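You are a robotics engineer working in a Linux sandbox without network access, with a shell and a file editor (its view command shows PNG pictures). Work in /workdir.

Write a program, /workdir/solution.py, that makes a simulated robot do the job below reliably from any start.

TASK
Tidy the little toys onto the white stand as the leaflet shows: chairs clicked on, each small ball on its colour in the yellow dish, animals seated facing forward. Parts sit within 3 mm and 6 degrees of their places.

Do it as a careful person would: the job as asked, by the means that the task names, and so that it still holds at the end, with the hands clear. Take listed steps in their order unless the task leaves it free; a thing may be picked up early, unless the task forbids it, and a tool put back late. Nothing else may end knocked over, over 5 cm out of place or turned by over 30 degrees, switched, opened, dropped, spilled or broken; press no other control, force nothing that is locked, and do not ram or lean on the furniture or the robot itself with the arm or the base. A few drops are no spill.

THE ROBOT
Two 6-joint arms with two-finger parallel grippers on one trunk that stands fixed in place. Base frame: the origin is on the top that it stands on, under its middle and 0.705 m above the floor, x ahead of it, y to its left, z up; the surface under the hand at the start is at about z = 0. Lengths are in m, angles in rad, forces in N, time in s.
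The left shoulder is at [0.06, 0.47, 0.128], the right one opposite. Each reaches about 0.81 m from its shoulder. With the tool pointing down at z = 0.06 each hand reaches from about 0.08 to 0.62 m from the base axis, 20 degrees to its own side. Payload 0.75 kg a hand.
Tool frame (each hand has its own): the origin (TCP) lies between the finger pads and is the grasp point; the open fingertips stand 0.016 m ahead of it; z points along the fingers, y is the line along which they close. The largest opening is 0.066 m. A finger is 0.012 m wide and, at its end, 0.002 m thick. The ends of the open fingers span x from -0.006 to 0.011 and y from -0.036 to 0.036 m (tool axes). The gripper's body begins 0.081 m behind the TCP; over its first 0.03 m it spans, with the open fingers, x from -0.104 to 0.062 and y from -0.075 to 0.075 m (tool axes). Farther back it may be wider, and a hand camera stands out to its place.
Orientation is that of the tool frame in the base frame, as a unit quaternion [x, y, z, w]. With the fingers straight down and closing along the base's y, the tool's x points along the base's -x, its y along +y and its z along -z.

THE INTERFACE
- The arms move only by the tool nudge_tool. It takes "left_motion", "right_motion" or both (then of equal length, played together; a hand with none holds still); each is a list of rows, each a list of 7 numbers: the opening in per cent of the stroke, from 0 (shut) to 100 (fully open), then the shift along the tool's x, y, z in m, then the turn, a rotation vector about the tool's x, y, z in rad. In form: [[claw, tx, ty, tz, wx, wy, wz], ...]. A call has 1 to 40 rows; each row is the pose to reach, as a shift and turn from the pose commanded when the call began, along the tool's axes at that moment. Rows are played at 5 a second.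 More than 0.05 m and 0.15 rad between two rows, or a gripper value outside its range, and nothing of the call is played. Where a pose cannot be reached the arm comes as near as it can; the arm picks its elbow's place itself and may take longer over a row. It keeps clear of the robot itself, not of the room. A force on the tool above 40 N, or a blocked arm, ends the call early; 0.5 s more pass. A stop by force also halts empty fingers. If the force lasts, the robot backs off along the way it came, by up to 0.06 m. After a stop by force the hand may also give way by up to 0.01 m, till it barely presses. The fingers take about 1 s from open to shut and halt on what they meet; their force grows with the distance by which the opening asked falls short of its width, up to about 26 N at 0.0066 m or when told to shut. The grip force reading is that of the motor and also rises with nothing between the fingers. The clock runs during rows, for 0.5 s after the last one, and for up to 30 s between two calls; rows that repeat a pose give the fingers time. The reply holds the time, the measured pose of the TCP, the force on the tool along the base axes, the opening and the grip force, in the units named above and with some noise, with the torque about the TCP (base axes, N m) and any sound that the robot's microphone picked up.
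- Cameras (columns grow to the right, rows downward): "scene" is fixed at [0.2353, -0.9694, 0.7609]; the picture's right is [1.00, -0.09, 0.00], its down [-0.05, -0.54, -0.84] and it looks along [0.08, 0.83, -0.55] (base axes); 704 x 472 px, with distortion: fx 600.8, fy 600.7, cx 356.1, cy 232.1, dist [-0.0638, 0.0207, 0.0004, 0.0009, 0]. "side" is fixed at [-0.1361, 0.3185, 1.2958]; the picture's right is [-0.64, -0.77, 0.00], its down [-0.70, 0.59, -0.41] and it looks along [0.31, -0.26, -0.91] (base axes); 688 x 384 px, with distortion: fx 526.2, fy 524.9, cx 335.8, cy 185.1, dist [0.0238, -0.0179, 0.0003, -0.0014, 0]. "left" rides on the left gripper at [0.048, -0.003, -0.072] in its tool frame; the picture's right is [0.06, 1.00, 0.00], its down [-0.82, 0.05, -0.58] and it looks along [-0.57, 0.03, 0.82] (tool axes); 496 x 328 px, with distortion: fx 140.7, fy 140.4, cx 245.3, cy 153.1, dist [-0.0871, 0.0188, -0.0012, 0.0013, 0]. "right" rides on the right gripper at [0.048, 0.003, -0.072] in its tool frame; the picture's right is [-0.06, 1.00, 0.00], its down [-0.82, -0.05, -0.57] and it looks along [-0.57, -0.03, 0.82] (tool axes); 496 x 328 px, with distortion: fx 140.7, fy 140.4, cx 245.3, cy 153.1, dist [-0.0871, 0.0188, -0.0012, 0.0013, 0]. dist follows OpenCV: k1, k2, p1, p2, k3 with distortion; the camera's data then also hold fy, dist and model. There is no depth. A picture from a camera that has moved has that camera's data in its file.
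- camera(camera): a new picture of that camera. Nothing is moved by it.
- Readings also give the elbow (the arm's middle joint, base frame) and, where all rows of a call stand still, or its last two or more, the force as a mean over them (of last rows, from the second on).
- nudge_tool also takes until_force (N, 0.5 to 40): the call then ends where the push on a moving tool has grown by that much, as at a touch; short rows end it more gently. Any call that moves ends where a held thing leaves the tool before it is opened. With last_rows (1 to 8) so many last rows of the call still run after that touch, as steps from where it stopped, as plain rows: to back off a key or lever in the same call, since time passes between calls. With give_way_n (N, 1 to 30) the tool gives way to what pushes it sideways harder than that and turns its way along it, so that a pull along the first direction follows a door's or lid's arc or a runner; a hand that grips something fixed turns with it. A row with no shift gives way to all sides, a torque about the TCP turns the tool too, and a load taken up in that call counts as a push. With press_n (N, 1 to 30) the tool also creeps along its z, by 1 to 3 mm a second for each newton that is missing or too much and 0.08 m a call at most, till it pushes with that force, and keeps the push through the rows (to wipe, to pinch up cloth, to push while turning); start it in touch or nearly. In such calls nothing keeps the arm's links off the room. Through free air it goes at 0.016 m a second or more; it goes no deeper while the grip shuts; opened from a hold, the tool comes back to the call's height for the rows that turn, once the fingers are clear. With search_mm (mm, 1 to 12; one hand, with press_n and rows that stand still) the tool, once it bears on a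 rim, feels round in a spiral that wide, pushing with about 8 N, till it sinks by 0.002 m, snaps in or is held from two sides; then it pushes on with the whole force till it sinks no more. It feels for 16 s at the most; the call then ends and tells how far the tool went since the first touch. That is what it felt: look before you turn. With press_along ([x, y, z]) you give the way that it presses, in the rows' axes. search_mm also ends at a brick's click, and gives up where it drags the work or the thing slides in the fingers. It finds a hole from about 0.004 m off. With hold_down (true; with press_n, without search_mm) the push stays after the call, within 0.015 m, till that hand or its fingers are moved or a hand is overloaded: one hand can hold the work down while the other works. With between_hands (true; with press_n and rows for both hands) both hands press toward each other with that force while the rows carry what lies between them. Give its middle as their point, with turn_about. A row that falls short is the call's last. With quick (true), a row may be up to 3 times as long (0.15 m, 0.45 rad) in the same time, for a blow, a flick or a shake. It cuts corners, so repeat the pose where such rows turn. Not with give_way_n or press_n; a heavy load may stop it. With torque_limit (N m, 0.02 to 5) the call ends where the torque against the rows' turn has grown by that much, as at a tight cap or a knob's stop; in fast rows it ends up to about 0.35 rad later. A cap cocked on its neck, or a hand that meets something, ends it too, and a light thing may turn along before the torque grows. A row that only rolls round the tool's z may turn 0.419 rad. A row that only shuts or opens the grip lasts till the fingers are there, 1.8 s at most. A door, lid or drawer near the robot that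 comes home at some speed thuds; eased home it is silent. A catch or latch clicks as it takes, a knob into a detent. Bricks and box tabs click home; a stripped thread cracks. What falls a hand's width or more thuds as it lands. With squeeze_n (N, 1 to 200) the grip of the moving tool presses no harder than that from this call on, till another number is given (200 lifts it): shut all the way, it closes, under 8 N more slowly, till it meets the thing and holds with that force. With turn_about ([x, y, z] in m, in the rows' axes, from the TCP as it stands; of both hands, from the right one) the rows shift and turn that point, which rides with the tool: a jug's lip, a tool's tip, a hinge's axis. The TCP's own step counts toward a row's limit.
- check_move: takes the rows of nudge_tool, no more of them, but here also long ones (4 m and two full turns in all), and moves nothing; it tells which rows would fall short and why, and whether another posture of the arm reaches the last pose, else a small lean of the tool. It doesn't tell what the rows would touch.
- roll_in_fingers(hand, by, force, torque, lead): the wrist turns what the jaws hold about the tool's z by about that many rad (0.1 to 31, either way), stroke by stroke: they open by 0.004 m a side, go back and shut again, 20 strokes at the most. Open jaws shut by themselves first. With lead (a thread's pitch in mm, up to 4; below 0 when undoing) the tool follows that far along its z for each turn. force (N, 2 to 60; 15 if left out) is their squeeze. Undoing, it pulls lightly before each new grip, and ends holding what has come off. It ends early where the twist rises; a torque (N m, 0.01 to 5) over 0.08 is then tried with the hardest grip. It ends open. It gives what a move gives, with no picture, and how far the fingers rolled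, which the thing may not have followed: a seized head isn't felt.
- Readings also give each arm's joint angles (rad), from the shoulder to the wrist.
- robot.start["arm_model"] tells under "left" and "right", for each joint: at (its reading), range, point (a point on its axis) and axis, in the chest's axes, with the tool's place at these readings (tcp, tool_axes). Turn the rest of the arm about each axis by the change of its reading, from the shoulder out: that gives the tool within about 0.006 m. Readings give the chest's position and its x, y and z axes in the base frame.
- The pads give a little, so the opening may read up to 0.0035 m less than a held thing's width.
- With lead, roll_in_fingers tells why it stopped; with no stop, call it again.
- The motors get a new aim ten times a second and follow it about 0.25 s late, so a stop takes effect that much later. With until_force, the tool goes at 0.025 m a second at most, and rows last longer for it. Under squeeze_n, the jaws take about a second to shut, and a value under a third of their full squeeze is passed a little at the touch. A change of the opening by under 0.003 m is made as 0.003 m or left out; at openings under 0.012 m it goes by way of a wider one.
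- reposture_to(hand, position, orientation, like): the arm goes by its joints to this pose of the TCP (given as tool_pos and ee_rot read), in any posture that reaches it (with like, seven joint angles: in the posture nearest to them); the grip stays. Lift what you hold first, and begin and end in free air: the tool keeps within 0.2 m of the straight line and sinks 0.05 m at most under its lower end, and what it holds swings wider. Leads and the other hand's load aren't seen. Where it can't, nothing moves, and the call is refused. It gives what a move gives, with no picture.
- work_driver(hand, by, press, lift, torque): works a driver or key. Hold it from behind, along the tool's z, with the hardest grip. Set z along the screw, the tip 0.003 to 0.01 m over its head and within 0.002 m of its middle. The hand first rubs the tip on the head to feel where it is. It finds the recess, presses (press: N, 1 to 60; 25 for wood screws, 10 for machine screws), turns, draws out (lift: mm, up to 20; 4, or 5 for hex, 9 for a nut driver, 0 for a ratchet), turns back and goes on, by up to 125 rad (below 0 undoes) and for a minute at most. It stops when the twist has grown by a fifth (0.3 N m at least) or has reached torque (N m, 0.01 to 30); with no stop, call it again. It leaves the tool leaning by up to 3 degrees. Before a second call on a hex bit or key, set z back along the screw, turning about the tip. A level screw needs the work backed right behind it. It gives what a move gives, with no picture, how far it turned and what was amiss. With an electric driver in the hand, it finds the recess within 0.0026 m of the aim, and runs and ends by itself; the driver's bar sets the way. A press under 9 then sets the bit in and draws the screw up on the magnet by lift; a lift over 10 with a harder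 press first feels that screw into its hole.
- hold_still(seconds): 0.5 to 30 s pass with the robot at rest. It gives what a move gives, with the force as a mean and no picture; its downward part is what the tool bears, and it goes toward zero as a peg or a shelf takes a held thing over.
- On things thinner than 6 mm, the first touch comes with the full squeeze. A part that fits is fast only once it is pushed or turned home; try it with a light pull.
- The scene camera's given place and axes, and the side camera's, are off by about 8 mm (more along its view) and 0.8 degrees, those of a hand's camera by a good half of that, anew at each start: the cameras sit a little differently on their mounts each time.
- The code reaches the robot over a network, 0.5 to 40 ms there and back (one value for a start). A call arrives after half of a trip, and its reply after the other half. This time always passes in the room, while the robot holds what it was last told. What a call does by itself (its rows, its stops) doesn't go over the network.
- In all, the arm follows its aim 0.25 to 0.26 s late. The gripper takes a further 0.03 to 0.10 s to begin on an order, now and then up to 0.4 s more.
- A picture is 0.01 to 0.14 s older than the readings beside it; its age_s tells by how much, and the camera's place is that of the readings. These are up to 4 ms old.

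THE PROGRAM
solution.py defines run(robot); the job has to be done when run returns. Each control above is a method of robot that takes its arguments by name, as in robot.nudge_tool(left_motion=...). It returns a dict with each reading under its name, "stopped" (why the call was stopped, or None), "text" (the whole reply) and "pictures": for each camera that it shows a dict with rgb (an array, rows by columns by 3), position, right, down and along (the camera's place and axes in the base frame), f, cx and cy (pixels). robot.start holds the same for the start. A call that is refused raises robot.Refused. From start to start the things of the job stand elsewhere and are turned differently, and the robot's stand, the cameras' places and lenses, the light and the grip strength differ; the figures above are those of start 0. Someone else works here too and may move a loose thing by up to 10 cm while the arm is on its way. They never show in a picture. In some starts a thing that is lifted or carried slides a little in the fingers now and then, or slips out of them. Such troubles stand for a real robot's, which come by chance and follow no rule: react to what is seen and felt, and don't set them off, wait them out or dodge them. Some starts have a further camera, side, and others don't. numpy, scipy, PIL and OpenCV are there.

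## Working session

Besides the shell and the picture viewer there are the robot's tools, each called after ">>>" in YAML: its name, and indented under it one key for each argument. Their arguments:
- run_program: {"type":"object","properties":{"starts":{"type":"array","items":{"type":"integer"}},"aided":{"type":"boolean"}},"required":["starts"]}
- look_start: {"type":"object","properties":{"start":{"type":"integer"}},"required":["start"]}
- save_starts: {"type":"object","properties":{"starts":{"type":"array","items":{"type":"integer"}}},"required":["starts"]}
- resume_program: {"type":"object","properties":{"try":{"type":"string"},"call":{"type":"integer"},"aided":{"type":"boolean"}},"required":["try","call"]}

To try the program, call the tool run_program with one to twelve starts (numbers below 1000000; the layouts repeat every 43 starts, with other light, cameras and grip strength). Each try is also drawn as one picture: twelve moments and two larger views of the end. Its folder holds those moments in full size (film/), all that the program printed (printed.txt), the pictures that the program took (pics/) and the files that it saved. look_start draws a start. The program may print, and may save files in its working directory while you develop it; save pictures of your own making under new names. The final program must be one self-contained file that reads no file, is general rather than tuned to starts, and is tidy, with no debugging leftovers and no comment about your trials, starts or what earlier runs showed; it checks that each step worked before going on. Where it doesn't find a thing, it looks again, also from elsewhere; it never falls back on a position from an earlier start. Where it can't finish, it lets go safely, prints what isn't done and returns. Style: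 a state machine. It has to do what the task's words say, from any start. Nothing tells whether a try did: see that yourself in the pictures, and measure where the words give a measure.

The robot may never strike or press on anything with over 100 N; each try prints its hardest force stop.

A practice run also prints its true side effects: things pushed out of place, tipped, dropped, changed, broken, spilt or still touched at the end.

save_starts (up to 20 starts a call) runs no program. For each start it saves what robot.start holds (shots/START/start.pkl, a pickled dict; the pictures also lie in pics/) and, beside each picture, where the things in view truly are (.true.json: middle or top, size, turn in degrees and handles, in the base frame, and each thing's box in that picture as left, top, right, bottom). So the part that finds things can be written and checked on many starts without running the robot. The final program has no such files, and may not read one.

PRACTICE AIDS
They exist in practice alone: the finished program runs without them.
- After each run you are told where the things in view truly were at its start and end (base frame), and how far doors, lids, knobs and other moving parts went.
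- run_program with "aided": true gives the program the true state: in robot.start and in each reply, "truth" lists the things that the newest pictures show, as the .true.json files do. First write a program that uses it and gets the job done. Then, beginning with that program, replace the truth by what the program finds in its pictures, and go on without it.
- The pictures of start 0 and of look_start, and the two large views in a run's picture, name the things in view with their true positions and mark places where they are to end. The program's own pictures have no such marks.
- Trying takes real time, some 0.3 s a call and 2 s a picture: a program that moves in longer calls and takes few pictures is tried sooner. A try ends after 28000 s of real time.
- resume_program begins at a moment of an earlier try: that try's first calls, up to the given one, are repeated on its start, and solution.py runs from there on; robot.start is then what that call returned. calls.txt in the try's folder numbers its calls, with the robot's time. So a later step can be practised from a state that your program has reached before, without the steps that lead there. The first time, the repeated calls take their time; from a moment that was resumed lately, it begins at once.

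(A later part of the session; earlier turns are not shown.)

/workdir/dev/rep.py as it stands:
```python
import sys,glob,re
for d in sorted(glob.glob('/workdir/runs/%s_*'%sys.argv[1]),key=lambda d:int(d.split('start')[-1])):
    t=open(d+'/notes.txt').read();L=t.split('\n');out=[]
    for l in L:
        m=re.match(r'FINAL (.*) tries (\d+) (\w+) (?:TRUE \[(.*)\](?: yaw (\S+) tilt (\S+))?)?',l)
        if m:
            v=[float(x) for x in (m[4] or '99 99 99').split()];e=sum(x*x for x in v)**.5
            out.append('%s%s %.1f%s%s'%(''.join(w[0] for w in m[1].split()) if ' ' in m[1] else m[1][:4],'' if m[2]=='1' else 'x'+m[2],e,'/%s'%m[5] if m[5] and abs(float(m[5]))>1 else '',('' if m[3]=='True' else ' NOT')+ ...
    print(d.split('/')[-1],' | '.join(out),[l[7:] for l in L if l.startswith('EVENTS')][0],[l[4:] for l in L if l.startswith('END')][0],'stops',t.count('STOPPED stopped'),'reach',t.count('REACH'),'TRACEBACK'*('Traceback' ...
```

>>> run_program:
  starts: [18,19,20,21,22,24,26,28,29,31,32,6]
  aided: true

```text
start 18: the program ran to its end; ended at 647 s after 290 calls; force stops 0; side effects: none; picture: runs/023_start18/film.png
truly, at the start (base frame, m): white toy stand middle [0.363, 0.043, 0.022], turned -83.0 degrees; little yellow dish middle [0.267, 0.369, 0.017], turned -64.0 degrees; small pink spiky ball middle [0.068, -0.186, 0.024], turned -97.0 degrees; small blue spiky ball middle [0.182, 0.039, 0.024], turned 102.0 degrees; small green spiky ball middle [0.35, -0.142, 0.03], turned -90.0 degrees; little brown bear middle [0.405, -0.203, 0.042], turned -75.0 degrees; little white rabbit middle [0.465, -0.141, 0.052], turned -102.0 degrees; little red chair middle [0.313, 0.24, 0.028], turned -77.0 degrees; little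 blue chair middle [0.173, 0.126, 0.023], turned -135.0 degrees; tray of little toys middle [0.35, -0.172, 0.007], turned -90.0 degrees; green stacking ring middle [0.365, -0.315, 0.009], turned -90.0 degrees; yellow stacking ring middle [0.5, -0.325, 0.061], turned -90.0 degrees; orange stacking ring middle [0.5, -0.325, 0.043], turned -90.0 degrees; red stacking ring middle [0.5, -0.325, 0.025], turned -90.0 degrees; ring stacker middle [0.5, -0.325, 0.072], turned -90.0 degrees; blue stacking ring middle [0.285, -0.37, 0.009], turned -90.0 degrees
truly, at the end (base frame, m): white toy stand middle [0.363, 0.044, 0.022], turned -83.0 degrees; little yellow dish middle [0.326, 0.039, 0.039], turned -83.0 degrees; small pink spiky ball middle [0.303, 0.068, 0.056], turned 170.0 degrees; small blue spiky ball middle [0.311, 0.005, 0.056], turned 71.0 degrees; small green spiky ball middle [0.362, 0.043, 0.056], turned 16.0 degrees; little brown bear middle [0.419, 0.093, 0.086], turned -82.0 degrees; little white rabbit middle [0.429, 0.009, 0.097], turned -84.0 degrees; little red chair middle [0.423, 0.093, 0.05], turned -83.0 degrees; little blue chair middle [0.434, 0.01, 0.05], turned -85.0 degrees; blue stacking ring middle [0.285, -0.37, 0.009], turned -90.0 degrees; red cube block middle [0.33, -0.44, 0.016], turned -90.0 degrees; blue cylinder block middle [0.308, -0.493, 0.019], turned -73.0 degrees; tray of little chairs middle [0.268, 0.319, 0.007], turned -89.0 degrees; yellow triangle block middle [0.335, -0.543, 0.019], turned -56.0 degrees; green stacking ring middle [0.365, -0.315, 0.009], turned -90.0 degrees; shape sorter lid middle [0.463, -0.515, 0.089], turned to -0.0 degrees (shut 0.0, open 115.0)
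truly, parts that move: shape sorter lid turns from 0 (shut) to 115 (open) degrees: -0 at the start, -0 to -0 on the way, -0 at the end; left birch drawer slides from 0 (shut) to 304 (open) mm: 0 at the start, 0 to 0 on the way, 0 at the end; top grey drawer slides from 0 (shut) to 296 (open) mm: 0 at the start, 0 to 0 on the way, 0 at the end
All toys are in place.

start 19: the program ran to its end; ended at 634 s after 289 calls; force stops 0; side effects: none; picture: runs/023_start19/film.png
truly, at the start (base frame, m): white toy stand middle [0.347, 0.049, 0.022], turned 5.0 degrees; little yellow dish middle [0.28, 0.375, 0.017], turned -65.0 degrees; small pink spiky ball middle [0.251, -0.185, 0.029], turned 50.0 degrees; small blue spiky ball middle [0.195, 0.001, 0.024], turned -91.0 degrees; small green spiky ball middle [0.36, -0.131, 0.03], turned -92.0 degrees; little brown bear middle [0.453, -0.205, 0.042], turned -154.0 degrees; little white rabbit middle [0.477, -0.039, 0.047], turned -101.0 degrees; little red chair middle [0.324, 0.245, 0.028], turned -78.0 degrees; little blue chair middle [0.202, 0.137, 0.023], turned 153.0 degrees; tray of little toys middle [0.359, -0.161, 0.007], turned -92.0 degrees; tray of little chairs middle [0.28, 0.325, 0.007], turned -90.0 degrees; green stacking ring middle [0.365, -0.315, 0.009], turned -90.0 degrees; yellow stacking ring middle [0.5, -0.325, 0.061], turned -90.0 degrees; orange stacking ring middle [0.5, -0.325, 0.043], turned -90.0 degrees; teal fish ball middle [0.478, 0.384, 0.052], turned -90.0 degrees; red stacking ring middle [0.5, -0.325, 0.025], turned -90.0 degrees
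truly, at the end (base frame, m): white toy stand middle [0.347, 0.049, 0.022], turned 5.0 degrees; little yellow dish middle [0.35, 0.011, 0.039], turned 5.0 degrees; small pink spiky ball middle [0.32, -0.01, 0.056], turned 83.0 degrees; small blue spiky ball middle [0.384, -0.005, 0.056], turned -125.0 degrees; small green spiky ball middle [0.347, 0.048, 0.056], turned 151.0 degrees; little brown bear middle [0.301, 0.108, 0.086], turned 5.0 degrees; little white rabbit middle [0.384, 0.116, 0.097], turned 6.0 degrees; little red chair middle [0.3, 0.111, 0.05], turned 6.0 degrees; little blue chair middle [0.383, 0.118, 0.05], turned 5.0 degrees; blue stacking ring middle [0.285, -0.37, 0.009], turned -90.0 degrees; red cube block middle [0.33, -0.44, 0.016], turned -90.0 degrees; blue cylinder block middle [0.308, -0.493, 0.019], turned -73.0 degrees; tray of little chairs middle [0.28, 0.325, 0.007], turned -90.0 degrees; green stacking ring middle [0.365, -0.315, 0.009], turned -90.0 degrees; yellow triangle block middle [0.335, -0.543, 0.019], turned -56.0 degrees; shape sorter lid middle [0.463, -0.515, 0.089], turned to -0.0 degrees (shut 0.0, open 115.0)
truly, parts that move: shape sorter lid turns from 0 (shut) to 115 (open) degrees: -0 at the start, -0 to -0 on the way, -0 at the end; left birch drawer slides from 0 (shut) to 304 (open) mm: 0 at the start, 0 to 0 on the way, 0 at the end; top grey drawer slides from 0 (shut) to 296 (open) mm: 0 at the start, 0 to 0 on the way, 0 at the end
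All toys are in place.

start 20: the program ran to its end; ended at 719 s after 330 calls; force stops 0; side effects: none; picture: runs/023_start20/film.png
truly, at the start (base frame, m): white toy stand middle [0.357, 0.046, 0.022], turned -65.0 degrees; little yellow dish middle [0.292, 0.371, 0.017], turned -68.0 degrees; small pink spiky ball middle [0.208, -0.217, 0.029], turned 94.0 degrees; small blue spiky ball middle [0.253, -0.139, 0.029], turned 138.0 degrees; small green spiky ball middle [0.333, -0.199, 0.029], turned 126.0 degrees; little brown bear middle [0.429, -0.207, 0.042], turned 60.0 degrees; little white rabbit middle [0.454, -0.136, 0.052], turned -101.0 degrees; little red chair middle [0.328, 0.239, 0.028], turned -81.0 degrees; little blue chair middle [0.232, 0.222, 0.028], turned 158.0 degrees; tray of little toys middle [0.34, -0.169, 0.007], turned -89.0 degrees; green stacking ring middle [0.365, -0.315, 0.009], turned -90.0 degrees; yellow stacking ring middle [0.5, -0.325, 0.061], turned -90.0 degrees; orange stacking ring middle [0.5, -0.325, 0.043], turned -90.0 degrees; red stacking ring middle [0.5, -0.325, 0.025], turned -90.0 degrees; ring stacker middle [0.5, -0.325, 0.072], turned -90.0 degrees; blue stacking ring middle [0.285, -0.37, 0.009], turned -90.0 degrees
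truly, at the end (base frame, m): white toy stand middle [0.358, 0.045, 0.022], turned -66.0 degrees; little yellow dish middle [0.324, 0.029, 0.039], turned -64.0 degrees; small pink spiky ball middle [0.293, 0.05, 0.056], turned 39.0 degrees; small blue spiky ball middle [0.321, -0.007, 0.056], turned -168.0 degrees; small green spiky ball middle [0.357, 0.046, 0.056], turned -107.0 degrees; little brown bear middle [0.399, 0.109, 0.086], turned -67.0 degrees; little white rabbit middle [0.432, 0.031, 0.097], turned -66.0 degrees; little red chair middle [0.402, 0.11, 0.05], turned -65.0 degrees; little blue chair middle [0.436, 0.034, 0.05], turned -66.0 degrees; blue stacking ring middle [0.285, -0.37, 0.009], turned -90.0 degrees; red cube block middle [0.33, -0.44, 0.016], turned -90.0 degrees; blue cylinder block middle [0.308, -0.493, 0.019], turned -73.0 degrees; tray of little chairs middle [0.289, 0.321, 0.007], turned -93.0 degrees; green stacking ring middle [0.365, -0.315, 0.009], turned -90.0 degrees; yellow triangle block middle [0.335, -0.543, 0.019], turned -56.0 degrees; shape sorter lid middle [0.463, -0.515, 0.089], turned to -0.0 degrees (shut 0.0, open 115.0)
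truly, parts that move: shape sorter lid turns from 0 (shut) to 115 (open) degrees: -0 at the start, -0 to -0 on the way, -0 at the end
All toys are in place.

start 21: the program ran to its end; ended at 641 s after 284 calls; force stops 0; side effects: none; picture: runs/023_start21/film.png
truly, at the start (base frame, m): white toy stand middle [0.359, 0.03, 0.022], turned 93.0 degrees; little yellow dish middle [0.268, 0.373, 0.017], turned -67.0 degrees; small pink spiky ball middle [0.068, -0.185, 0.024], turned -89.0 degrees; small blue spiky ball middle [0.29, -0.202, 0.03], turned -90.0 degrees; small green spiky ball middle [0.381, -0.194, 0.029], turned 4.0 degrees; little brown bear middle [0.478, -0.22, 0.042], turned -70.0 degrees; little white rabbit middle [0.465, -0.141, 0.052], turned -102.0 degrees; little red chair middle [0.229, 0.226, 0.028], turned 119.0 degrees; little blue chair middle [0.166, 0.13, 0.023], turned -180.0 degrees; tray of little toys middle [0.35, -0.172, 0.007], turned -90.0 degrees; green stacking ring middle [0.365, -0.315, 0.009], turned -90.0 degrees; blue stacking ring middle [0.285, -0.37, 0.009], turned -90.0 degrees; yellow stacking ring middle [0.5, -0.325, 0.061], turned -90.0 degrees; orange stacking ring middle [0.5, -0.325, 0.043], turned -90.0 degrees; red stacking ring middle [0.5, -0.325, 0.025], turned -90.0 degrees; ring stacker middle [0.5, -0.325, 0.072], turned -90.0 degrees
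truly, at the end (base frame, m): white toy stand middle [0.358, 0.031, 0.022], turned 92.0 degrees; little yellow dish middle [0.396, 0.032, 0.039], turned 91.0 degrees; small pink spiky ball middle [0.415, 0.0, 0.056], turned 3.0 degrees; small blue spiky ball middle [0.414, 0.065, 0.056], turned -97.0 degrees; small green spiky ball middle [0.359, 0.031, 0.056], turned 124.0 degrees; little brown bear middle [0.296, -0.013, 0.086], turned 92.0 degrees; little white rabbit middle [0.294, 0.071, 0.097], turned 92.0 degrees; little red chair middle [0.293, -0.012, 0.05], turned 91.0 degrees; little blue chair middle [0.29, 0.072, 0.05], turned 91.0 degrees; blue stacking ring middle [0.285, -0.37, 0.009], turned -90.0 degrees; tray of little chairs middle [0.266, 0.323, 0.007], turned -92.0 degrees; red cube block middle [0.33, -0.44, 0.016], turned -90.0 degrees; blue cylinder block middle [0.308, -0.493, 0.019], turned -73.0 degrees; yellow triangle block middle [0.335, -0.543, 0.019], turned -56.0 degrees; green stacking ring middle [0.365, -0.315, 0.009], turned -90.0 degrees; shape sorter lid middle [0.463, -0.515, 0.089], turned to -0.0 degrees (shut 0.0, open 115.0)
truly, parts that move: shape sorter lid turns from 0 (shut) to 115 (open) degrees: -0 at the start, -0 to -0 on the way, -0 at the end; left birch drawer slides from 0 (shut) to 304 (open) mm: 0 at the start, 0 to 0 on the way, 0 at the end
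All toys are in place.

start 22: the program ran to its end; ended at 686 s after 306 calls; force stops 0; side effects: none; picture: runs/023_start22/film.png
truly, at the start (base frame, m): white toy stand middle [0.312, 0.028, 0.022], turned -87.0 degrees; little yellow dish middle [0.297, 0.372, 0.017], turned -60.0 degrees; small pink spiky ball middle [0.23, -0.142, 0.03], turned -90.0 degrees; small blue spiky ball middle [0.402, -0.222, 0.029], turned -165.0 degrees; small green spiky ball middle [0.321, -0.149, 0.029], turned -30.0 degrees; little brown bear middle [0.496, -0.017, 0.037], turned -86.0 degrees; little white rabbit middle [0.484, 0.052, 0.047], turned -75.0 degrees; little red chair middle [0.352, 0.246, 0.028], turned -73.0 degrees; little blue chair middle [0.265, 0.238, 0.028], turned -105.0 degrees; tray of little toys middle [0.35, -0.172, 0.007], turned -90.0 degrees; tray of little chairs middle [0.301, 0.322, 0.007], turned -85.0 degrees; teal fish ball middle [0.478, 0.384, 0.052], turned -90.0 degrees; green stacking ring middle [0.365, -0.315, 0.009], turned -90.0 degrees; green and orange spiky ball middle [0.579, 0.369, 0.059], turned 11.0 degrees; orange stacking ring middle [0.5, -0.325, 0.043], turned -90.0 degrees; red stacking ring middle [0.5, -0.325, 0.025], turned -90.0 degrees
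truly, at the end (base frame, m): white toy stand middle [0.313, 0.026, 0.022], turned -88.0 degrees; little yellow dish middle [0.276, 0.025, 0.039], turned -88.0 degrees; small pink spiky ball middle [0.256, 0.056, 0.056], turned -168.0 degrees; small blue spiky ball middle [0.258, -0.008, 0.056], turned -153.0 degrees; small green spiky ball middle [0.313, 0.026, 0.056], turned 112.0 degrees; little brown bear middle [0.374, 0.072, 0.086], turned -88.0 degrees; little white rabbit middle [0.377, -0.013, 0.097], turned -87.0 degrees; little red chair middle [0.378, 0.071, 0.05], turned -88.0 degrees; little blue chair middle [0.381, -0.013, 0.05], turned -88.0 degrees; blue stacking ring middle [0.285, -0.37, 0.009], turned -90.0 degrees; red cube block middle [0.33, -0.44, 0.016], turned -90.0 degrees; blue cylinder block middle [0.308, -0.493, 0.019], turned -73.0 degrees; tray of little chairs middle [0.301, 0.322, 0.007], turned -85.0 degrees; green stacking ring middle [0.365, -0.315, 0.009], turned -90.0 degrees; yellow triangle block middle [0.335, -0.543, 0.019], turned -56.0 degrees; shape sorter lid middle [0.463, -0.515, 0.089], turned to -0.0 degrees (shut 0.0, open 115.0)
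truly, parts that move: shape sorter lid turns from 0 (shut) to 115 (open) degrees: -0 at the start, -0 to -0 on the way, -0 at the end; top grey drawer slides from 0 (shut) to 296 (open) mm: 0 at the start, 0 to 0 on the way, 0 at the end
All toys are in place.

start 24: the program ran to its end; ended at 787 s after 359 calls; force stops 0; side effects: none; picture: runs/023_start24/film.png
truly, at the start (base frame, m): white toy stand middle [0.297, 0.073, 0.022], turned -100.0 degrees; little yellow dish middle [0.28, 0.375, 0.017], turned -65.0 degrees; small pink spiky ball middle [0.275, -0.138, 0.029], turned 33.0 degrees; small blue spiky ball middle [0.247, -0.213, 0.029], turned -68.0 degrees; small green spiky ball middle [0.35, -0.142, 0.03], turned -90.0 degrees; little brown bear middle [0.443, -0.213, 0.042], turned -178.0 degrees; little white rabbit middle [0.32, -0.066, 0.047], turned -179.0 degrees; little red chair middle [0.324, 0.245, 0.028], turned -78.0 degrees; little blue chair middle [0.236, 0.245, 0.028], turned -110.0 degrees; tray of little toys middle [0.35, -0.172, 0.007], turned -90.0 degrees; green stacking ring middle [0.365, -0.315, 0.009], turned -90.0 degrees; tray of little chairs middle [0.28, 0.325, 0.007], turned -90.0 degrees; yellow stacking ring middle [0.5, -0.325, 0.061], turned -90.0 degrees; orange stacking ring middle [0.5, -0.325, 0.043], turned -90.0 degrees; blue stacking ring middle [0.285, -0.37, 0.009], turned -90.0 degrees; red stacking ring middle [0.5, -0.325, 0.025], turned -90.0 degrees
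truly, at the end (base frame, m): white toy stand middle [0.296, 0.074, 0.022], turned -100.0 degrees; little yellow dish middle [0.259, 0.08, 0.039], turned -100.0 degrees; small pink spiky ball middle [0.246, 0.115, 0.056], turned 144.0 degrees; small blue spiky ball middle [0.235, 0.052, 0.056], turned -52.0 degrees; small green spiky ball middle [0.295, 0.074, 0.056], turned -52.0 degrees; little brown bear middle [0.364, 0.105, 0.086], turned -100.0 degrees; little white rabbit middle [0.349, 0.023, 0.097], turned -99.0 degrees; little red chair middle [0.368, 0.105, 0.05], turned -100.0 degrees; little blue chair middle [0.354, 0.022, 0.05], turned -100.0 degrees; blue stacking ring middle [0.285, -0.37, 0.009], turned -90.0 degrees; red cube block middle [0.33, -0.44, 0.016], turned -90.0 degrees; blue cylinder block middle [0.308, -0.493, 0.019], turned -73.0 degrees; tray of little chairs middle [0.28, 0.325, 0.007], turned -90.0 degrees; green stacking ring middle [0.365, -0.315, 0.009], turned -90.0 degrees; yellow triangle block middle [0.335, -0.543, 0.019], turned -56.0 degrees; shape sorter lid middle [0.463, -0.515, 0.089], turned to -0.0 degrees (shut 0.0, open 115.0)
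truly, parts that move: shape sorter lid turns from 0 (shut) to 115 (open) degrees: -0 at the start, -0 to -0 on the way, -0 at the end; left birch drawer slides from 0 (shut) to 304 (open) mm: 0 at the start, 0 to 0 on the way, 0 at the end
All toys are in place.

start 26: the program ran to its end; ended at 667 s after 299 calls; force stops 0; side effects: none; picture: runs/023_start26/film.png
truly, at the start (base frame, m): white toy stand middle [0.287, 0.05, 0.022], turned -89.0 degrees; little yellow dish middle [0.265, 0.355, 0.017], turned -81.0 degrees; small pink spiky ball middle [0.077, -0.208, 0.024], turned -78.0 degrees; small blue spiky ball middle [0.29, -0.202, 0.03], turned -90.0 degrees; small green spiky ball middle [0.35, -0.142, 0.03], turned -90.0 degrees; little brown bear middle [0.441, -0.212, 0.042], turned 25.0 degrees; little white rabbit middle [0.451, 0.013, 0.047], turned -138.0 degrees; little red chair middle [0.272, 0.218, 0.028], turned -94.0 degrees; little blue chair middle [0.187, 0.241, 0.028], turned -126.0 degrees; tray of little toys middle [0.35, -0.172, 0.007], turned -90.0 degrees; green stacking ring middle [0.365, -0.315, 0.009], turned -90.0 degrees; tray of little chairs middle [0.251, 0.306, 0.007], turned -106.0 degrees; yellow stacking ring middle [0.5, -0.325, 0.061], turned -90.0 degrees; orange stacking ring middle [0.5, -0.325, 0.043], turned -90.0 degrees; red stacking ring middle [0.5, -0.325, 0.025], turned -90.0 degrees; ring stacker middle [0.5, -0.325, 0.072], turned -90.0 degrees
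truly, at the end (base frame, m): white toy stand middle [0.287, 0.051, 0.022], turned -88.0 degrees; little yellow dish middle [0.249, 0.05, 0.039], turned -89.0 degrees; small pink spiky ball middle [0.23, 0.081, 0.056], turned -150.0 degrees; small blue spiky ball middle [0.231, 0.017, 0.056], turned -157.0 degrees; small green spiky ball middle [0.286, 0.05, 0.056], turned 22.0 degrees; little brown bear middle [0.347, 0.096, 0.086], turned -88.0 degrees; little white rabbit middle [0.351, 0.011, 0.097], turned -88.0 degrees; little red chair middle [0.351, 0.095, 0.05], turned -89.0 degrees; little blue chair middle [0.354, 0.011, 0.05], turned -87.0 degrees; blue stacking ring middle [0.285, -0.37, 0.009], turned -90.0 degrees; red cube block middle [0.33, -0.44, 0.016], turned -90.0 degrees; blue cylinder block middle [0.308, -0.493, 0.019], turned -73.0 degrees; tray of little chairs middle [0.251, 0.306, 0.007], turned -106.0 degrees; yellow triangle block middle [0.335, -0.543, 0.019], turned -56.0 degrees; green stacking ring middle [0.365, -0.315, 0.009], turned -90.0 degrees; shape sorter lid middle [0.463, -0.515, 0.089], turned to -0.0 degrees (shut 0.0, open 115.0)
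truly, parts that move: shape sorter lid turns from 0 (shut) to 115 (open) degrees: -0 at the start, -0 to -0 on the way, -0 at the end; left birch drawer slides from 0 (shut) to 304 (open) mm: 0 at the start, 0 to 0 on the way, 0 at the end; top grey drawer slides from 0 (shut) to 296 (open) mm: 0 at the start, 0 to 0 on the way, 0 at the end
All toys are in place.

start 28: the program ran to its end; ended at 673 s after 300 calls; force stops 0; side effects: none; picture: runs/023_start28/film.png
truly, at the start (base frame, m): white toy stand middle [0.304, 0.054, 0.022], turned -5.0 degrees; little yellow dish middle [0.296, 0.372, 0.017], turned -62.0 degrees; small pink spiky ball middle [0.41, -0.209, 0.029], turned -117.0 degrees; small blue spiky ball middle [0.255, -0.207, 0.029], turned 55.0 degrees; small green spiky ball middle [0.318, -0.124, 0.029], turned -129.0 degrees; little brown bear middle [0.486, -0.125, 0.042], turned -105.0 degrees; little white rabbit middle [0.458, 0.123, 0.047], turned -91.0 degrees; little red chair middle [0.341, 0.222, 0.028], turned 134.0 degrees; little blue chair middle [0.248, 0.218, 0.028], turned -21.0 degrees; tray of little toys middle [0.35, -0.172, 0.007], turned -90.0 degrees; tray of little chairs middle [0.299, 0.322, 0.007], turned -87.0 degrees; green stacking ring middle [0.365, -0.315, 0.009], turned -90.0 degrees; yellow stacking ring middle [0.5, -0.325, 0.061], turned -90.0 degrees; orange stacking ring middle [0.5, -0.325, 0.043], turned -90.0 degrees; red stacking ring middle [0.5, -0.325, 0.025], turned -90.0 degrees; toy corner leaflet middle [0.645, -0.036, 0.133], turned -92.0 degrees
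truly, at the end (base frame, m): white toy stand middle [0.303, 0.054, 0.022], turned -5.0 degrees; little yellow dish middle [0.3, 0.016, 0.039], turned -5.0 degrees; small pink spiky ball middle [0.266, 0.001, 0.056], turned 47.0 degrees; small blue spiky ball middle [0.33, -0.005, 0.056], turned 23.0 degrees; small green spiky ball middle [0.303, 0.053, 0.056], turned -66.0 degrees; little brown bear middle [0.267, 0.12, 0.086], turned -6.0 degrees; little white rabbit middle [0.351, 0.113, 0.097], turned -5.0 degrees; little red chair middle [0.267, 0.124, 0.05], turned -5.0 degrees; little blue chair middle [0.351, 0.116, 0.05], turned -5.0 degrees; blue stacking ring middle [0.285, -0.37, 0.009], turned -90.0 degrees; red cube block middle [0.33, -0.44, 0.016], turned -90.0 degrees; blue cylinder block middle [0.308, -0.493, 0.019], turned -73.0 degrees; tray of little chairs middle [0.299, 0.322, 0.007], turned -87.0 degrees; green stacking ring middle [0.365, -0.315, 0.009], turned -90.0 degrees; yellow triangle block middle [0.335, -0.543, 0.019], turned -56.0 degrees; shape sorter lid middle [0.463, -0.515, 0.089], turned to -0.0 degrees (shut 0.0, open 115.0)
truly, parts that move: shape sorter lid turns from 0 (shut) to 115 (open) degrees: -0 at the start, -0 to -0 on the way, -0 at the end; left birch drawer slides from 0 (shut) to 304 (open) mm: 0 at the start, 0 to 0 on the way, 0 at the end; top grey drawer slides from 0 (shut) to 296 (open) mm: 0 at the start, 0 to 0 on the way, 0 at the end
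All toys are in place.

start 29: the program ran to its end; ended at 630 s after 272 calls; force stops 0; side effects: none; picture: runs/023_start29/film.png
truly, at the start (base frame, m): white toy stand middle [0.366, 0.078, 0.022], turned 89.0 degrees; little yellow dish middle [0.292, 0.37, 0.017], turned -66.0 degrees; small pink spiky ball middle [0.198, 0.028, 0.024], turned -34.0 degrees; small blue spiky ball middle [0.268, -0.065, 0.024], turned 74.0 degrees; small green spiky ball middle [0.35, -0.142, 0.03], turned -90.0 degrees; little brown bear middle [0.448, -0.078, 0.037], turned -95.0 degrees; little white rabbit middle [0.429, -0.218, 0.052], turned 61.0 degrees; little red chair middle [0.347, 0.221, 0.028], turned -73.0 degrees; little blue chair middle [0.246, 0.24, 0.028], turned -111.0 degrees; tray of little toys middle [0.35, -0.172, 0.007], turned -90.0 degrees; tray of little chairs middle [0.291, 0.32, 0.007], turned -91.0 degrees; teal fish ball middle [0.478, 0.384, 0.052], turned -90.0 degrees; green stacking ring middle [0.365, -0.315, 0.009], turned -90.0 degrees; yellow stacking ring middle [0.5, -0.325, 0.061], turned -90.0 degrees; orange stacking ring middle [0.5, -0.325, 0.043], turned -90.0 degrees; green and orange spiky ball middle [0.579, 0.369, 0.059], turned 11.0 degrees
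truly, at the end (base frame, m): white toy stand middle [0.364, 0.076, 0.022], turned 90.0 degrees; little yellow dish middle [0.402, 0.076, 0.039], turned 90.0 degrees; small pink spiky ball middle [0.421, 0.044, 0.056], turned 55.0 degrees; small blue spiky ball middle [0.421, 0.108, 0.056], turned -135.0 degrees; small green spiky ball middle [0.365, 0.076, 0.056], turned -27.0 degrees; little brown bear middle [0.302, 0.034, 0.086], turned 90.0 degrees; little white rabbit middle [0.303, 0.121, 0.097], turned 89.0 degrees; little red chair middle [0.298, 0.035, 0.05], turned 90.0 degrees; little blue chair middle [0.298, 0.119, 0.05], turned 89.0 degrees; blue stacking ring middle [0.285, -0.37, 0.009], turned -90.0 degrees; red cube block middle [0.33, -0.44, 0.016], turned -90.0 degrees; blue cylinder block middle [0.308, -0.493, 0.019], turned -73.0 degrees; tray of little chairs middle [0.291, 0.32, 0.007], turned -91.0 degrees; green stacking ring middle [0.365, -0.315, 0.009], turned -90.0 degrees; yellow triangle block middle [0.335, -0.543, 0.019], turned -56.0 degrees; shape sorter lid middle [0.463, -0.515, 0.089], turned to -0.0 degrees (shut 0.0, open 115.0)
truly, parts that move: shape sorter lid turns from 0 (shut) to 115 (open) degrees: -0 at the start, -0 to -0 on the way, -0 at the end; left birch drawer slides from 0 (shut) to 304 (open) mm: 0 at the start, 0 to 0 on the way, 0 at the end; top grey drawer slides from 0 (shut) to 296 (open) mm: 0 at the start, 0 to 0 on the way, 0 at the end
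All toys are in place.

start 31: the program ran to its end; ended at 719 s after 308 calls; force stops 0; side effects: none; picture: runs/023_start31/film.png
truly, at the start (base frame, m): white toy stand middle [0.3, 0.039, 0.022], turned -170.0 degrees; little yellow dish middle [0.289, 0.366, 0.017], turned -69.0 degrees; small pink spiky ball middle [0.456, 0.108, 0.024], turned 94.0 degrees; small blue spiky ball middle [0.258, -0.158, 0.029], turned -50.0 degrees; small green spiky ball middle [0.375, -0.201, 0.029], turned -45.0 degrees; little brown bear middle [0.455, -0.075, 0.037], turned -170.0 degrees; little white rabbit middle [0.465, -0.141, 0.052], turned -102.0 degrees; little red chair middle [0.325, 0.234, 0.028], turned -82.0 degrees; little blue chair middle [0.237, 0.239, 0.028], turned -114.0 degrees; tray of little toys middle [0.35, -0.172, 0.007], turned -90.0 degrees; tray of little chairs middle [0.286, 0.317, 0.007], turned -94.0 degrees; green stacking ring middle [0.365, -0.315, 0.009], turned -90.0 degrees; yellow stacking ring middle [0.5, -0.325, 0.061], turned -90.0 degrees; orange stacking ring middle [0.5, -0.325, 0.043], turned -90.0 degrees; red stacking ring middle [0.5, -0.325, 0.025], turned -90.0 degrees; ring stacker middle [0.5, -0.325, 0.072], turned -90.0 degrees
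truly, at the end (base frame, m): white toy stand middle [0.3, 0.039, 0.022], turned -170.0 degrees; little yellow dish middle [0.294, 0.077, 0.039], turned -170.0 degrees; small pink spiky ball middle [0.322, 0.1, 0.056], turned 143.0 degrees; small blue spiky ball middle [0.259, 0.089, 0.056], turned 5.0 degrees; small green spiky ball middle [0.3, 0.04, 0.056], turned -147.0 degrees; little brown bear middle [0.352, -0.016, 0.086], turned -170.0 degrees; little white rabbit middle [0.269, -0.031, 0.097], turned -171.0 degrees; little red chair middle [0.353, -0.019, 0.05], turned -169.0 degrees; little blue chair middle [0.271, -0.034, 0.05], turned -171.0 degrees; blue stacking ring middle [0.285, -0.37, 0.009], turned -90.0 degrees; red cube block middle [0.33, -0.44, 0.016], turned -90.0 degrees; blue cylinder block middle [0.308, -0.493, 0.019], turned -73.0 degrees; tray of little chairs middle [0.286, 0.317, 0.007], turned -94.0 degrees; green stacking ring middle [0.365, -0.315, 0.009], turned -90.0 degrees; yellow triangle block middle [0.335, -0.543, 0.019], turned -56.0 degrees; shape sorter lid middle [0.463, -0.515, 0.089], turned to -0.0 degrees (shut 0.0, open 115.0)
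truly, parts that move: shape sorter lid turns from 0 (shut) to 115 (open) degrees: -0 at the start, -0 to -0 on the way, -0 at the end
All toys are in place.

start 32: the program ran to its end; ended at 632 s after 276 calls; force stops 0; side effects: none; picture: runs/023_start32/film.png
truly, at the start (base frame, m): white toy stand middle [0.363, 0.049, 0.022], turned 85.0 degrees; little yellow dish middle [0.261, 0.348, 0.017], turned -60.0 degrees; small pink spiky ball middle [0.332, -0.223, 0.029], turned 18.0 degrees; small blue spiky ball middle [0.257, -0.221, 0.029], turned -97.0 degrees; small green spiky ball middle [0.322, -0.13, 0.029], turned 132.0 degrees; little brown bear middle [0.472, -0.217, 0.042], turned 73.0 degrees; little white rabbit middle [0.404, -0.139, 0.052], turned 26.0 degrees; little red chair middle [0.315, 0.222, 0.028], turned -73.0 degrees; little blue chair middle [0.155, 0.165, 0.023], turned -52.0 degrees; tray of little toys middle [0.35, -0.172, 0.007], turned -90.0 degrees; green stacking ring middle [0.365, -0.315, 0.009], turned -90.0 degrees; tray of little chairs middle [0.265, 0.298, 0.007], turned -85.0 degrees; yellow stacking ring middle [0.5, -0.325, 0.061], turned -90.0 degrees; blue stacking ring middle [0.285, -0.37, 0.009], turned -90.0 degrees; orange stacking ring middle [0.5, -0.325, 0.043], turned -90.0 degrees; red stacking ring middle [0.5, -0.325, 0.025], turned -90.0 degrees
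truly, at the end (base frame, m): white toy stand middle [0.362, 0.051, 0.022], turned 84.0 degrees; little yellow dish middle [0.4, 0.046, 0.039], turned 84.0 degrees; small pink spiky ball middle [0.415, 0.012, 0.056], turned 124.0 degrees; small blue spiky ball middle [0.422, 0.076, 0.056], turned -63.0 degrees; small green spiky ball middle [0.363, 0.05, 0.056], turned 29.0 degrees; little brown bear middle [0.295, 0.014, 0.086], turned 84.0 degrees; little white rabbit middle [0.306, 0.1, 0.097], turned 83.0 degrees; little red chair middle [0.292, 0.016, 0.05], turned 84.0 degrees; little blue chair middle [0.301, 0.099, 0.05], turned 84.0 degrees; blue stacking ring middle [0.285, -0.37, 0.009], turned -90.0 degrees; red cube block middle [0.33, -0.44, 0.016], turned -90.0 degrees; blue cylinder block middle [0.308, -0.493, 0.019], turned -73.0 degrees; tray of little chairs middle [0.265, 0.298, 0.007], turned -85.0 degrees; yellow triangle block middle [0.335, -0.543, 0.019], turned -56.0 degrees; green stacking ring middle [0.365, -0.315, 0.009], turned -90.0 degrees; shape sorter lid middle [0.463, -0.515, 0.089], turned to -0.0 degrees (shut 0.0, open 115.0)
truly, parts that move: shape sorter lid turns from 0 (shut) to 115 (open) degrees: -0 at the start, -0 to -0 on the way, -0 at the end; left birch drawer slides from 0 (shut) to 304 (open) mm: 0 at the start, 0 to 0 on the way, 0 at the end
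All toys are in place.

start 6: the program ran to its end; ended at 730 s after 321 calls; force stops 0; side effects: none; picture: runs/023_start6/film.png
truly, at the start (base frame, m): white toy stand middle [0.343, 0.033, 0.022], turned -172.0 degrees; little yellow dish middle [0.28, 0.375, 0.017], turned -65.0 degrees; small pink spiky ball middle [0.434, -0.135, 0.029], turned -92.0 degrees; small blue spiky ball middle [0.29, -0.202, 0.03], turned -90.0 degrees; small green spiky ball middle [0.35, -0.142, 0.03], turned -90.0 degrees; little brown bear middle [0.405, -0.203, 0.042], turned -75.0 degrees; little white rabbit middle [0.483, 0.074, 0.047], turned -89.0 degrees; little red chair middle [0.19, 0.138, 0.023], turned 90.0 degrees; little blue chair middle [0.236, 0.245, 0.028], turned -110.0 degrees; tray of little toys middle [0.35, -0.172, 0.007], turned -90.0 degrees; green stacking ring middle [0.365, -0.315, 0.009], turned -90.0 degrees; yellow stacking ring middle [0.5, -0.325, 0.061], turned -90.0 degrees; orange stacking ring middle [0.5, -0.325, 0.043], turned -90.0 degrees; tray of little chairs middle [0.28, 0.325, 0.007], turned -90.0 degrees; blue stacking ring middle [0.285, -0.37, 0.009], turned -90.0 degrees; red stacking ring middle [0.5, -0.325, 0.025], turned -90.0 degrees
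truly, at the end (base frame, m): white toy stand middle [0.343, 0.033, 0.022], turned -172.0 degrees; little yellow dish middle [0.337, 0.07, 0.039], turned -173.0 degrees; small pink spiky ball middle [0.367, 0.093, 0.056], turned 22.0 degrees; small blue spiky ball middle [0.303, 0.085, 0.056], turned -43.0 degrees; small green spiky ball middle [0.342, 0.034, 0.056], turned 77.0 degrees; little brown bear middle [0.393, -0.023, 0.086], turned -172.0 degrees; little white rabbit middle [0.31, -0.034, 0.097], turned -172.0 degrees; little red chair middle [0.394, -0.027, 0.05], turned -172.0 degrees; little blue chair middle [0.311, -0.038, 0.05], turned -172.0 degrees; blue stacking ring middle [0.285, -0.37, 0.009], turned -90.0 degrees; red cube block middle [0.33, -0.44, 0.016], turned -90.0 degrees; blue cylinder block middle [0.308, -0.493, 0.019], turned -73.0 degrees; tray of little chairs middle [0.28, 0.325, 0.007], turned -90.0 degrees; green stacking ring middle [0.365, -0.315, 0.009], turned -90.0 degrees; yellow triangle block middle [0.335, -0.543, 0.019], turned -56.0 degrees; shape sorter lid middle [0.463, -0.515, 0.089], turned to -0.0 degrees (shut 0.0, open 115.0)
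truly, parts that move: shape sorter lid turns from 0 (shut) to 115 (open) degrees: -0 at the start, -0 to -0 on the way, -0 at the end
All toys are in place.
```

```bash
cd /workdir && python dev/rep.py 023
```

```text
023_start6 bc 0.6 | rc 0.7 | dish 1.0 | bb 0.7 | pb 0.5 | gb 0.9 | rabb 0.6 | bearx2 0.5 ['feel:blue chair'] real 1034 s, cpu 92 s, clock 730 stops 1 reach 0 
023_start18 bc 0.6/-2 | rc 0.9 | dish 0.9 | bb 0.4 | pb 0.9 | gb 0.9 | rabb 1.3 | bear 0.8 ['feel:blue chair'] real 922 s, cpu 87 s, clock 647 stops 1 reach 0 
023_start19 bc 0.6 | rc 0.7 | dish 0.5 | bb 0.5 | pb 0.2 | gb 0.2 | rabb 1.5 | bear 1.4 [] real 934 s, cpu 86 s, clock 634 stops 0 reach 0 
023_start20 bc 0.9 | rc 0.9 | dishx2 1.0/2 | bb 1.6 | pb 1.3 | gb 1.4 | rabb 1.0 | bear 1.3 ['feel:blue chair', 'feel:red chair', 'recover:dish', 'let_go:dish', 'find:dish'] real 1016 s, cpu 108 s, clock 719 stops 3 reach 0 
023_start21 bc 1.4 | rc 1.4 | dish 0.5 | bb 0.7 | pb 1.1 | gb 0.2 | rabb 0.5 | bear 1.3 ['feel:blue chair'] real 931 s, cpu 82 s, clock 641 stops 1 reach 0 
023_start22 bc 1.0 | rc 0.9 | dish 1.1 | bb 0.4 | pb 0.6 | gb 1.0 | rabb 0.9 | bearx2 1.9 ['feel:blue chair', 'feel:red chair'] real 975 s, cpu 91 s, clock 686 stops 2 reach 0 
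023_start24 bcx2 1.0 | rc 1.2 | dish 0.8 | bb 0.3 | pb 0.4 | gb 0.3 | rabb 1.6 | bearx3 0.9 ['find:blue chair', 'feel:red chair'] real 1073 s, cpu 110 s, clock 787 stops 1 reach 0 
023_start26 bc 0.6 | rc 0.7 | dish 0.5 | bb 0.7 | pb 0.6 | gb 1.0 | rabb 0.5 | bearx2 1.2 ['feel:red chair'] real 984 s, cpu 92 s, clock 667 stops 1 reach 0 
023_start28 bc 0.6 | rc 0.7 | dish 0.5 | bb 0.2 | pb 0.6 | gb 0.2 | rabb 1.1 | bearx2 0.7 ['feel:red chair'] real 959 s, cpu 90 s, clock 673 stops 1 reach 0 
023_start29 bc 1.1 | rc 1.1 | dish 0.4 | bb 0.5 | pb 0.5 | gb 0.2 | rabb 3.3 | bear 0.5 [] real 919 s, cpu 81 s, clock 630 stops 0 reach 0 
023_start31 bc 1.3 | rc 0.5 | dishx2 0.9 | bb 0.4 | pb 0.3 | gb 0.3 | rabbx2 1.5 | bear 1.0 ['recover:dish', 'let_go:dish', 'find:dish'] real 1022 s, cpu 117 s, clock 719 stops 1 reach 0 
023_start32 bc 0.8 | rc 0.4 | dish 1.1 | bb 1.1 | pb 1.3 | gb 0.9 | rabb 1.7 | bear 1.9 ['feel:red chair'] real 929 s, cpu 83 s, clock 632 stops 1 reach 0 
```

```bash
cd /workdir && cat dev/sec.sh; grep -n -A60 "PLAN rabbit" runs/023_start29/notes.txt | cut -c1-220
```

```text
awk -v a="$2" -v b="$3" '$0~a{f=1} $0~b{f=0} f' /workdir/runs/$1/notes.txt | grep -v "settle True" | grep -v "^   fit.*array" | cut -c1-175 | sed 's/  */ /g;s/\[ /[/g;s/ call [0-9]* t [0-9]*//'
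150:PLAN rabbit left call 202 t 473
151-   grip lean 30 head 130 stopover None
152-APPROACH rabbit right call 203 t 479
153-   fit rabbit sc 0.75 sup 0.87 n 85 [-1.9  0.5  1.8  0.1 -0.3  2.9] 
154-   fit rabbit sc 0.68 sup 0.80 n 83 [-0.4 -0.2 -0.5 -0.  -0.1 -0.4] 
155-   fit rabbit sc 0.67 sup 0.78 n 99 [ 0.3 -0.2 -0.5 -0.2 -0.1 -0.5] 
156-   settle True 0 [ 0.9  0.2  1.   0.1 -0.1  0.6]
157-GRASP rabbit right call 210 t 495
158-   gap 31.7
159-CARRY rabbit right call 212 t 502
160-   fit rabbit sc 0.56 sup 0.71 n 79 [-0.9  1.8  0.3  2.3  0.5 -4. ] 
161-LOWER rabbit right call 214 t 512
162-   fit rabbit sc 0.46 sup 0.63 n 59 [-0.4 -0.4  0.2 -0.4  0.2 -0.4] EST [-1.7  0.5 57.4 -0.4  1.1 -0.7] TRUE [ 3.  -1.3 55.6] yaw -2 tilt 1
163-   settle False 4 [-0.7  1.1  3.3  0.3  0.5 -0.2]
164-   fit rabbit sc 0.56 sup 0.70 n 78 [-0.1 -0.   0.   0.1  0.1  0.3] EST [ 1.3  1.3 11.3  0.6 -0.4  0.1] TRUE [ 3.  -0.3 10.6] yaw -1 tilt 0
165-   settle True 0 [-0.   0.3 -0.2  0.1 -0.1  0.2]
166-   fit rabbit sc 0.56 sup 0.69 n 67 [-0.   0.1 -0.   0.   0.  -0.1] EST [ 0.4  0.   3.8 -0.1 -0.1  0.1] TRUE [ 2.  -1.3  2.6] yaw -1 tilt 0
167-   settle True 2 [ 0.3  0.5 -0.8  0.1 -0.1  0.3]
168-RELEASE rabbit right call 225 t 526
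169-   fit rabbit sc 0.71 sup 0.87 n 64  EST [ 1.2 -0.9  0.1 -0.1 -0.1  0.8] TRUE [ 3.  -1.3 -0.4] yaw -1 tilt 0
170-   fit rabbit sc 0.71 sup 0.87 n 61  EST [ 0.9 -0.2  0.  -0.   0.   1. ] TRUE [ 3.  -1.3 -0.4] yaw -1 tilt 0
171-PLAN bear right call 229 t 531
172-   grip lean 18 head -130 stopover None
173-APPROACH bear right call 229 t 531
174-   fit bear sc 0.74 sup 0.88 n 76 [-0.6  0.2  0.7 -0.1 -0.  -0. ] 
175-   fit bear sc 0.73 sup 0.87 n 84 [-0.5 -0.1  0.1 -0.1  0.1 -0. ] 
176-   fit bear sc 0.73 sup 0.83 n 98 [-0.  -0.1 -0.1  0.1 -0.2 -0.1] 
177-   settle True 1 [0.2 0.4 0.6 0.5 0.5 0.1]
178-GRASP bear right call 236 t 545
179-   gap 33.6
180-CARRY bear right call 238 t 551
181-   fit bear sc 0.72 sup 0.81 n 89 [-0.2  0.1 -0.4  0.1  0.3  0.1] 
182-LOWER bear right call 241 t 562
183-   fit bear sc 0.75 sup 0.82 n 96 [-0.8 -1.2  0.4 -0.7  1.3  2.5] EST [-1.   1.3 63.9  0.9  0.8  2.3] TRUE [ 1.   0.7 63.6] yaw 2 tilt 2
184-   settle True 4 [ 0.2  0.3  0.8  0.4 -0.2  0. ]
185-   fit bear sc 0.76 sup 0.85 n 107 [-0.5 -0.2  0.  -0.1  0.4 -0.1] EST [ 0.5  0.1  8.8  0.3 -0.2 -0.1] TRUE [ 1.  -0.3  9.6] yaw 0 tilt 0
186-   settle True 1 [ 0.4 -0.1  0.3 -0.2 -0.1 -0.1]
187-   fit bear sc 0.75 sup 0.84 n 105 [ 0.1  0.   0.1  0.  -0.1  0.2] EST [-0.2 -0.7  4.4 -0.3  0.2  0.1] TRUE [ 1.  -1.3  4.6] yaw 0 tilt 1
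188-   settle False 4 [ 0.4 -0.3 -1.1 -0.6 -0.2  0.2]
189-   fit bear sc 0.76 sup 0.86 n 111 [-0.  -0.  -0.1 -0.   0.  -0. ] EST [-1.  -0.6  0.1 -0.1  0.6  0.2] TRUE [ 0.  -1.3 -0.4] yaw 0 tilt 1
190-   settle True 3 [ 0.  -0.3 -0.4 -0.4  0.1  0.2]
191-RELEASE bear right call 259 t 586
192-   fit bear sc 0.71 sup 0.85 n 80  EST [-0.8  0.7  0.8  0.3  0.2  0.9] TRUE [ 0.  -0.3 -0.4] yaw 0 tilt 0
193-   fit bear sc 0.73 sup 0.86 n 82  EST [-0.8  0.4  0.   0.1  0.   1. ] TRUE [ 0.  -0.3 -0.4] yaw 0 tilt 0
194-REVIEW bear right call 263 t 591
195-   fit blue ball sc 0.79 sup 0.87 n 83  EST [-0.8  0.9  0.1  0.   0.   0. ] TRUE [-0.  -0.5  0.2]
196-   fit pink ball sc 0.65 sup 0.77 n 62  EST [-1.   0.5  0.1  0.   0.   0. ] TRUE [ 0.  -0.5  0.2]
197-   fit green ball sc 0.71 sup 0.81 n 65  EST [-0.8  0.3  0.1 -0.   0.  -0. ] TRUE [0.  0.  0.2]
198-   fit rabbit sc 0.63 sup 0.76 n 213  EST [ 1.5 -0.5  0.2 -0.  -0.2 -1.4] TRUE [ 3.  -1.3 -0.4] yaw -1 tilt 0
199-   fit bear sc 0.67 sup 0.80 n 193  EST [-0.6  0.3 -0.1  0.3 -0.4  0.3] TRUE [ 0.  -0.3 -0.4] yaw 0 tilt 0
200-FINISH bear left call 271 t 620
201-FINAL blue chair tries 1 True TRUE [ 1.   0.  -0.4] yaw -1 tilt 0
202-FINAL red chair tries 1 True TRUE [ 1.   0.  -0.4] yaw 0 tilt 0
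203-FINAL dish tries 1 True TRUE [ 0.  -0.  -0.4] yaw 0 tilt 0
204-FINAL blue ball tries 1 True TRUE [-0.  -0.5  0.2]
205-FINAL pink ball tries 1 True TRUE [ 0.  -0.5  0.2]
206-FINAL green ball tries 1 True TRUE [0.  0.  0.2]
207-FINAL rabbit tries 1 True TRUE [ 3.  -1.3 -0.4] yaw -1 tilt 0
208-FINAL bear tries 1 True TRUE [ 0.  -0.3 -0.4] yaw 0 tilt 0
209-EVENTS []
210-END real 919 s, cpu 81 s, clock 630
```

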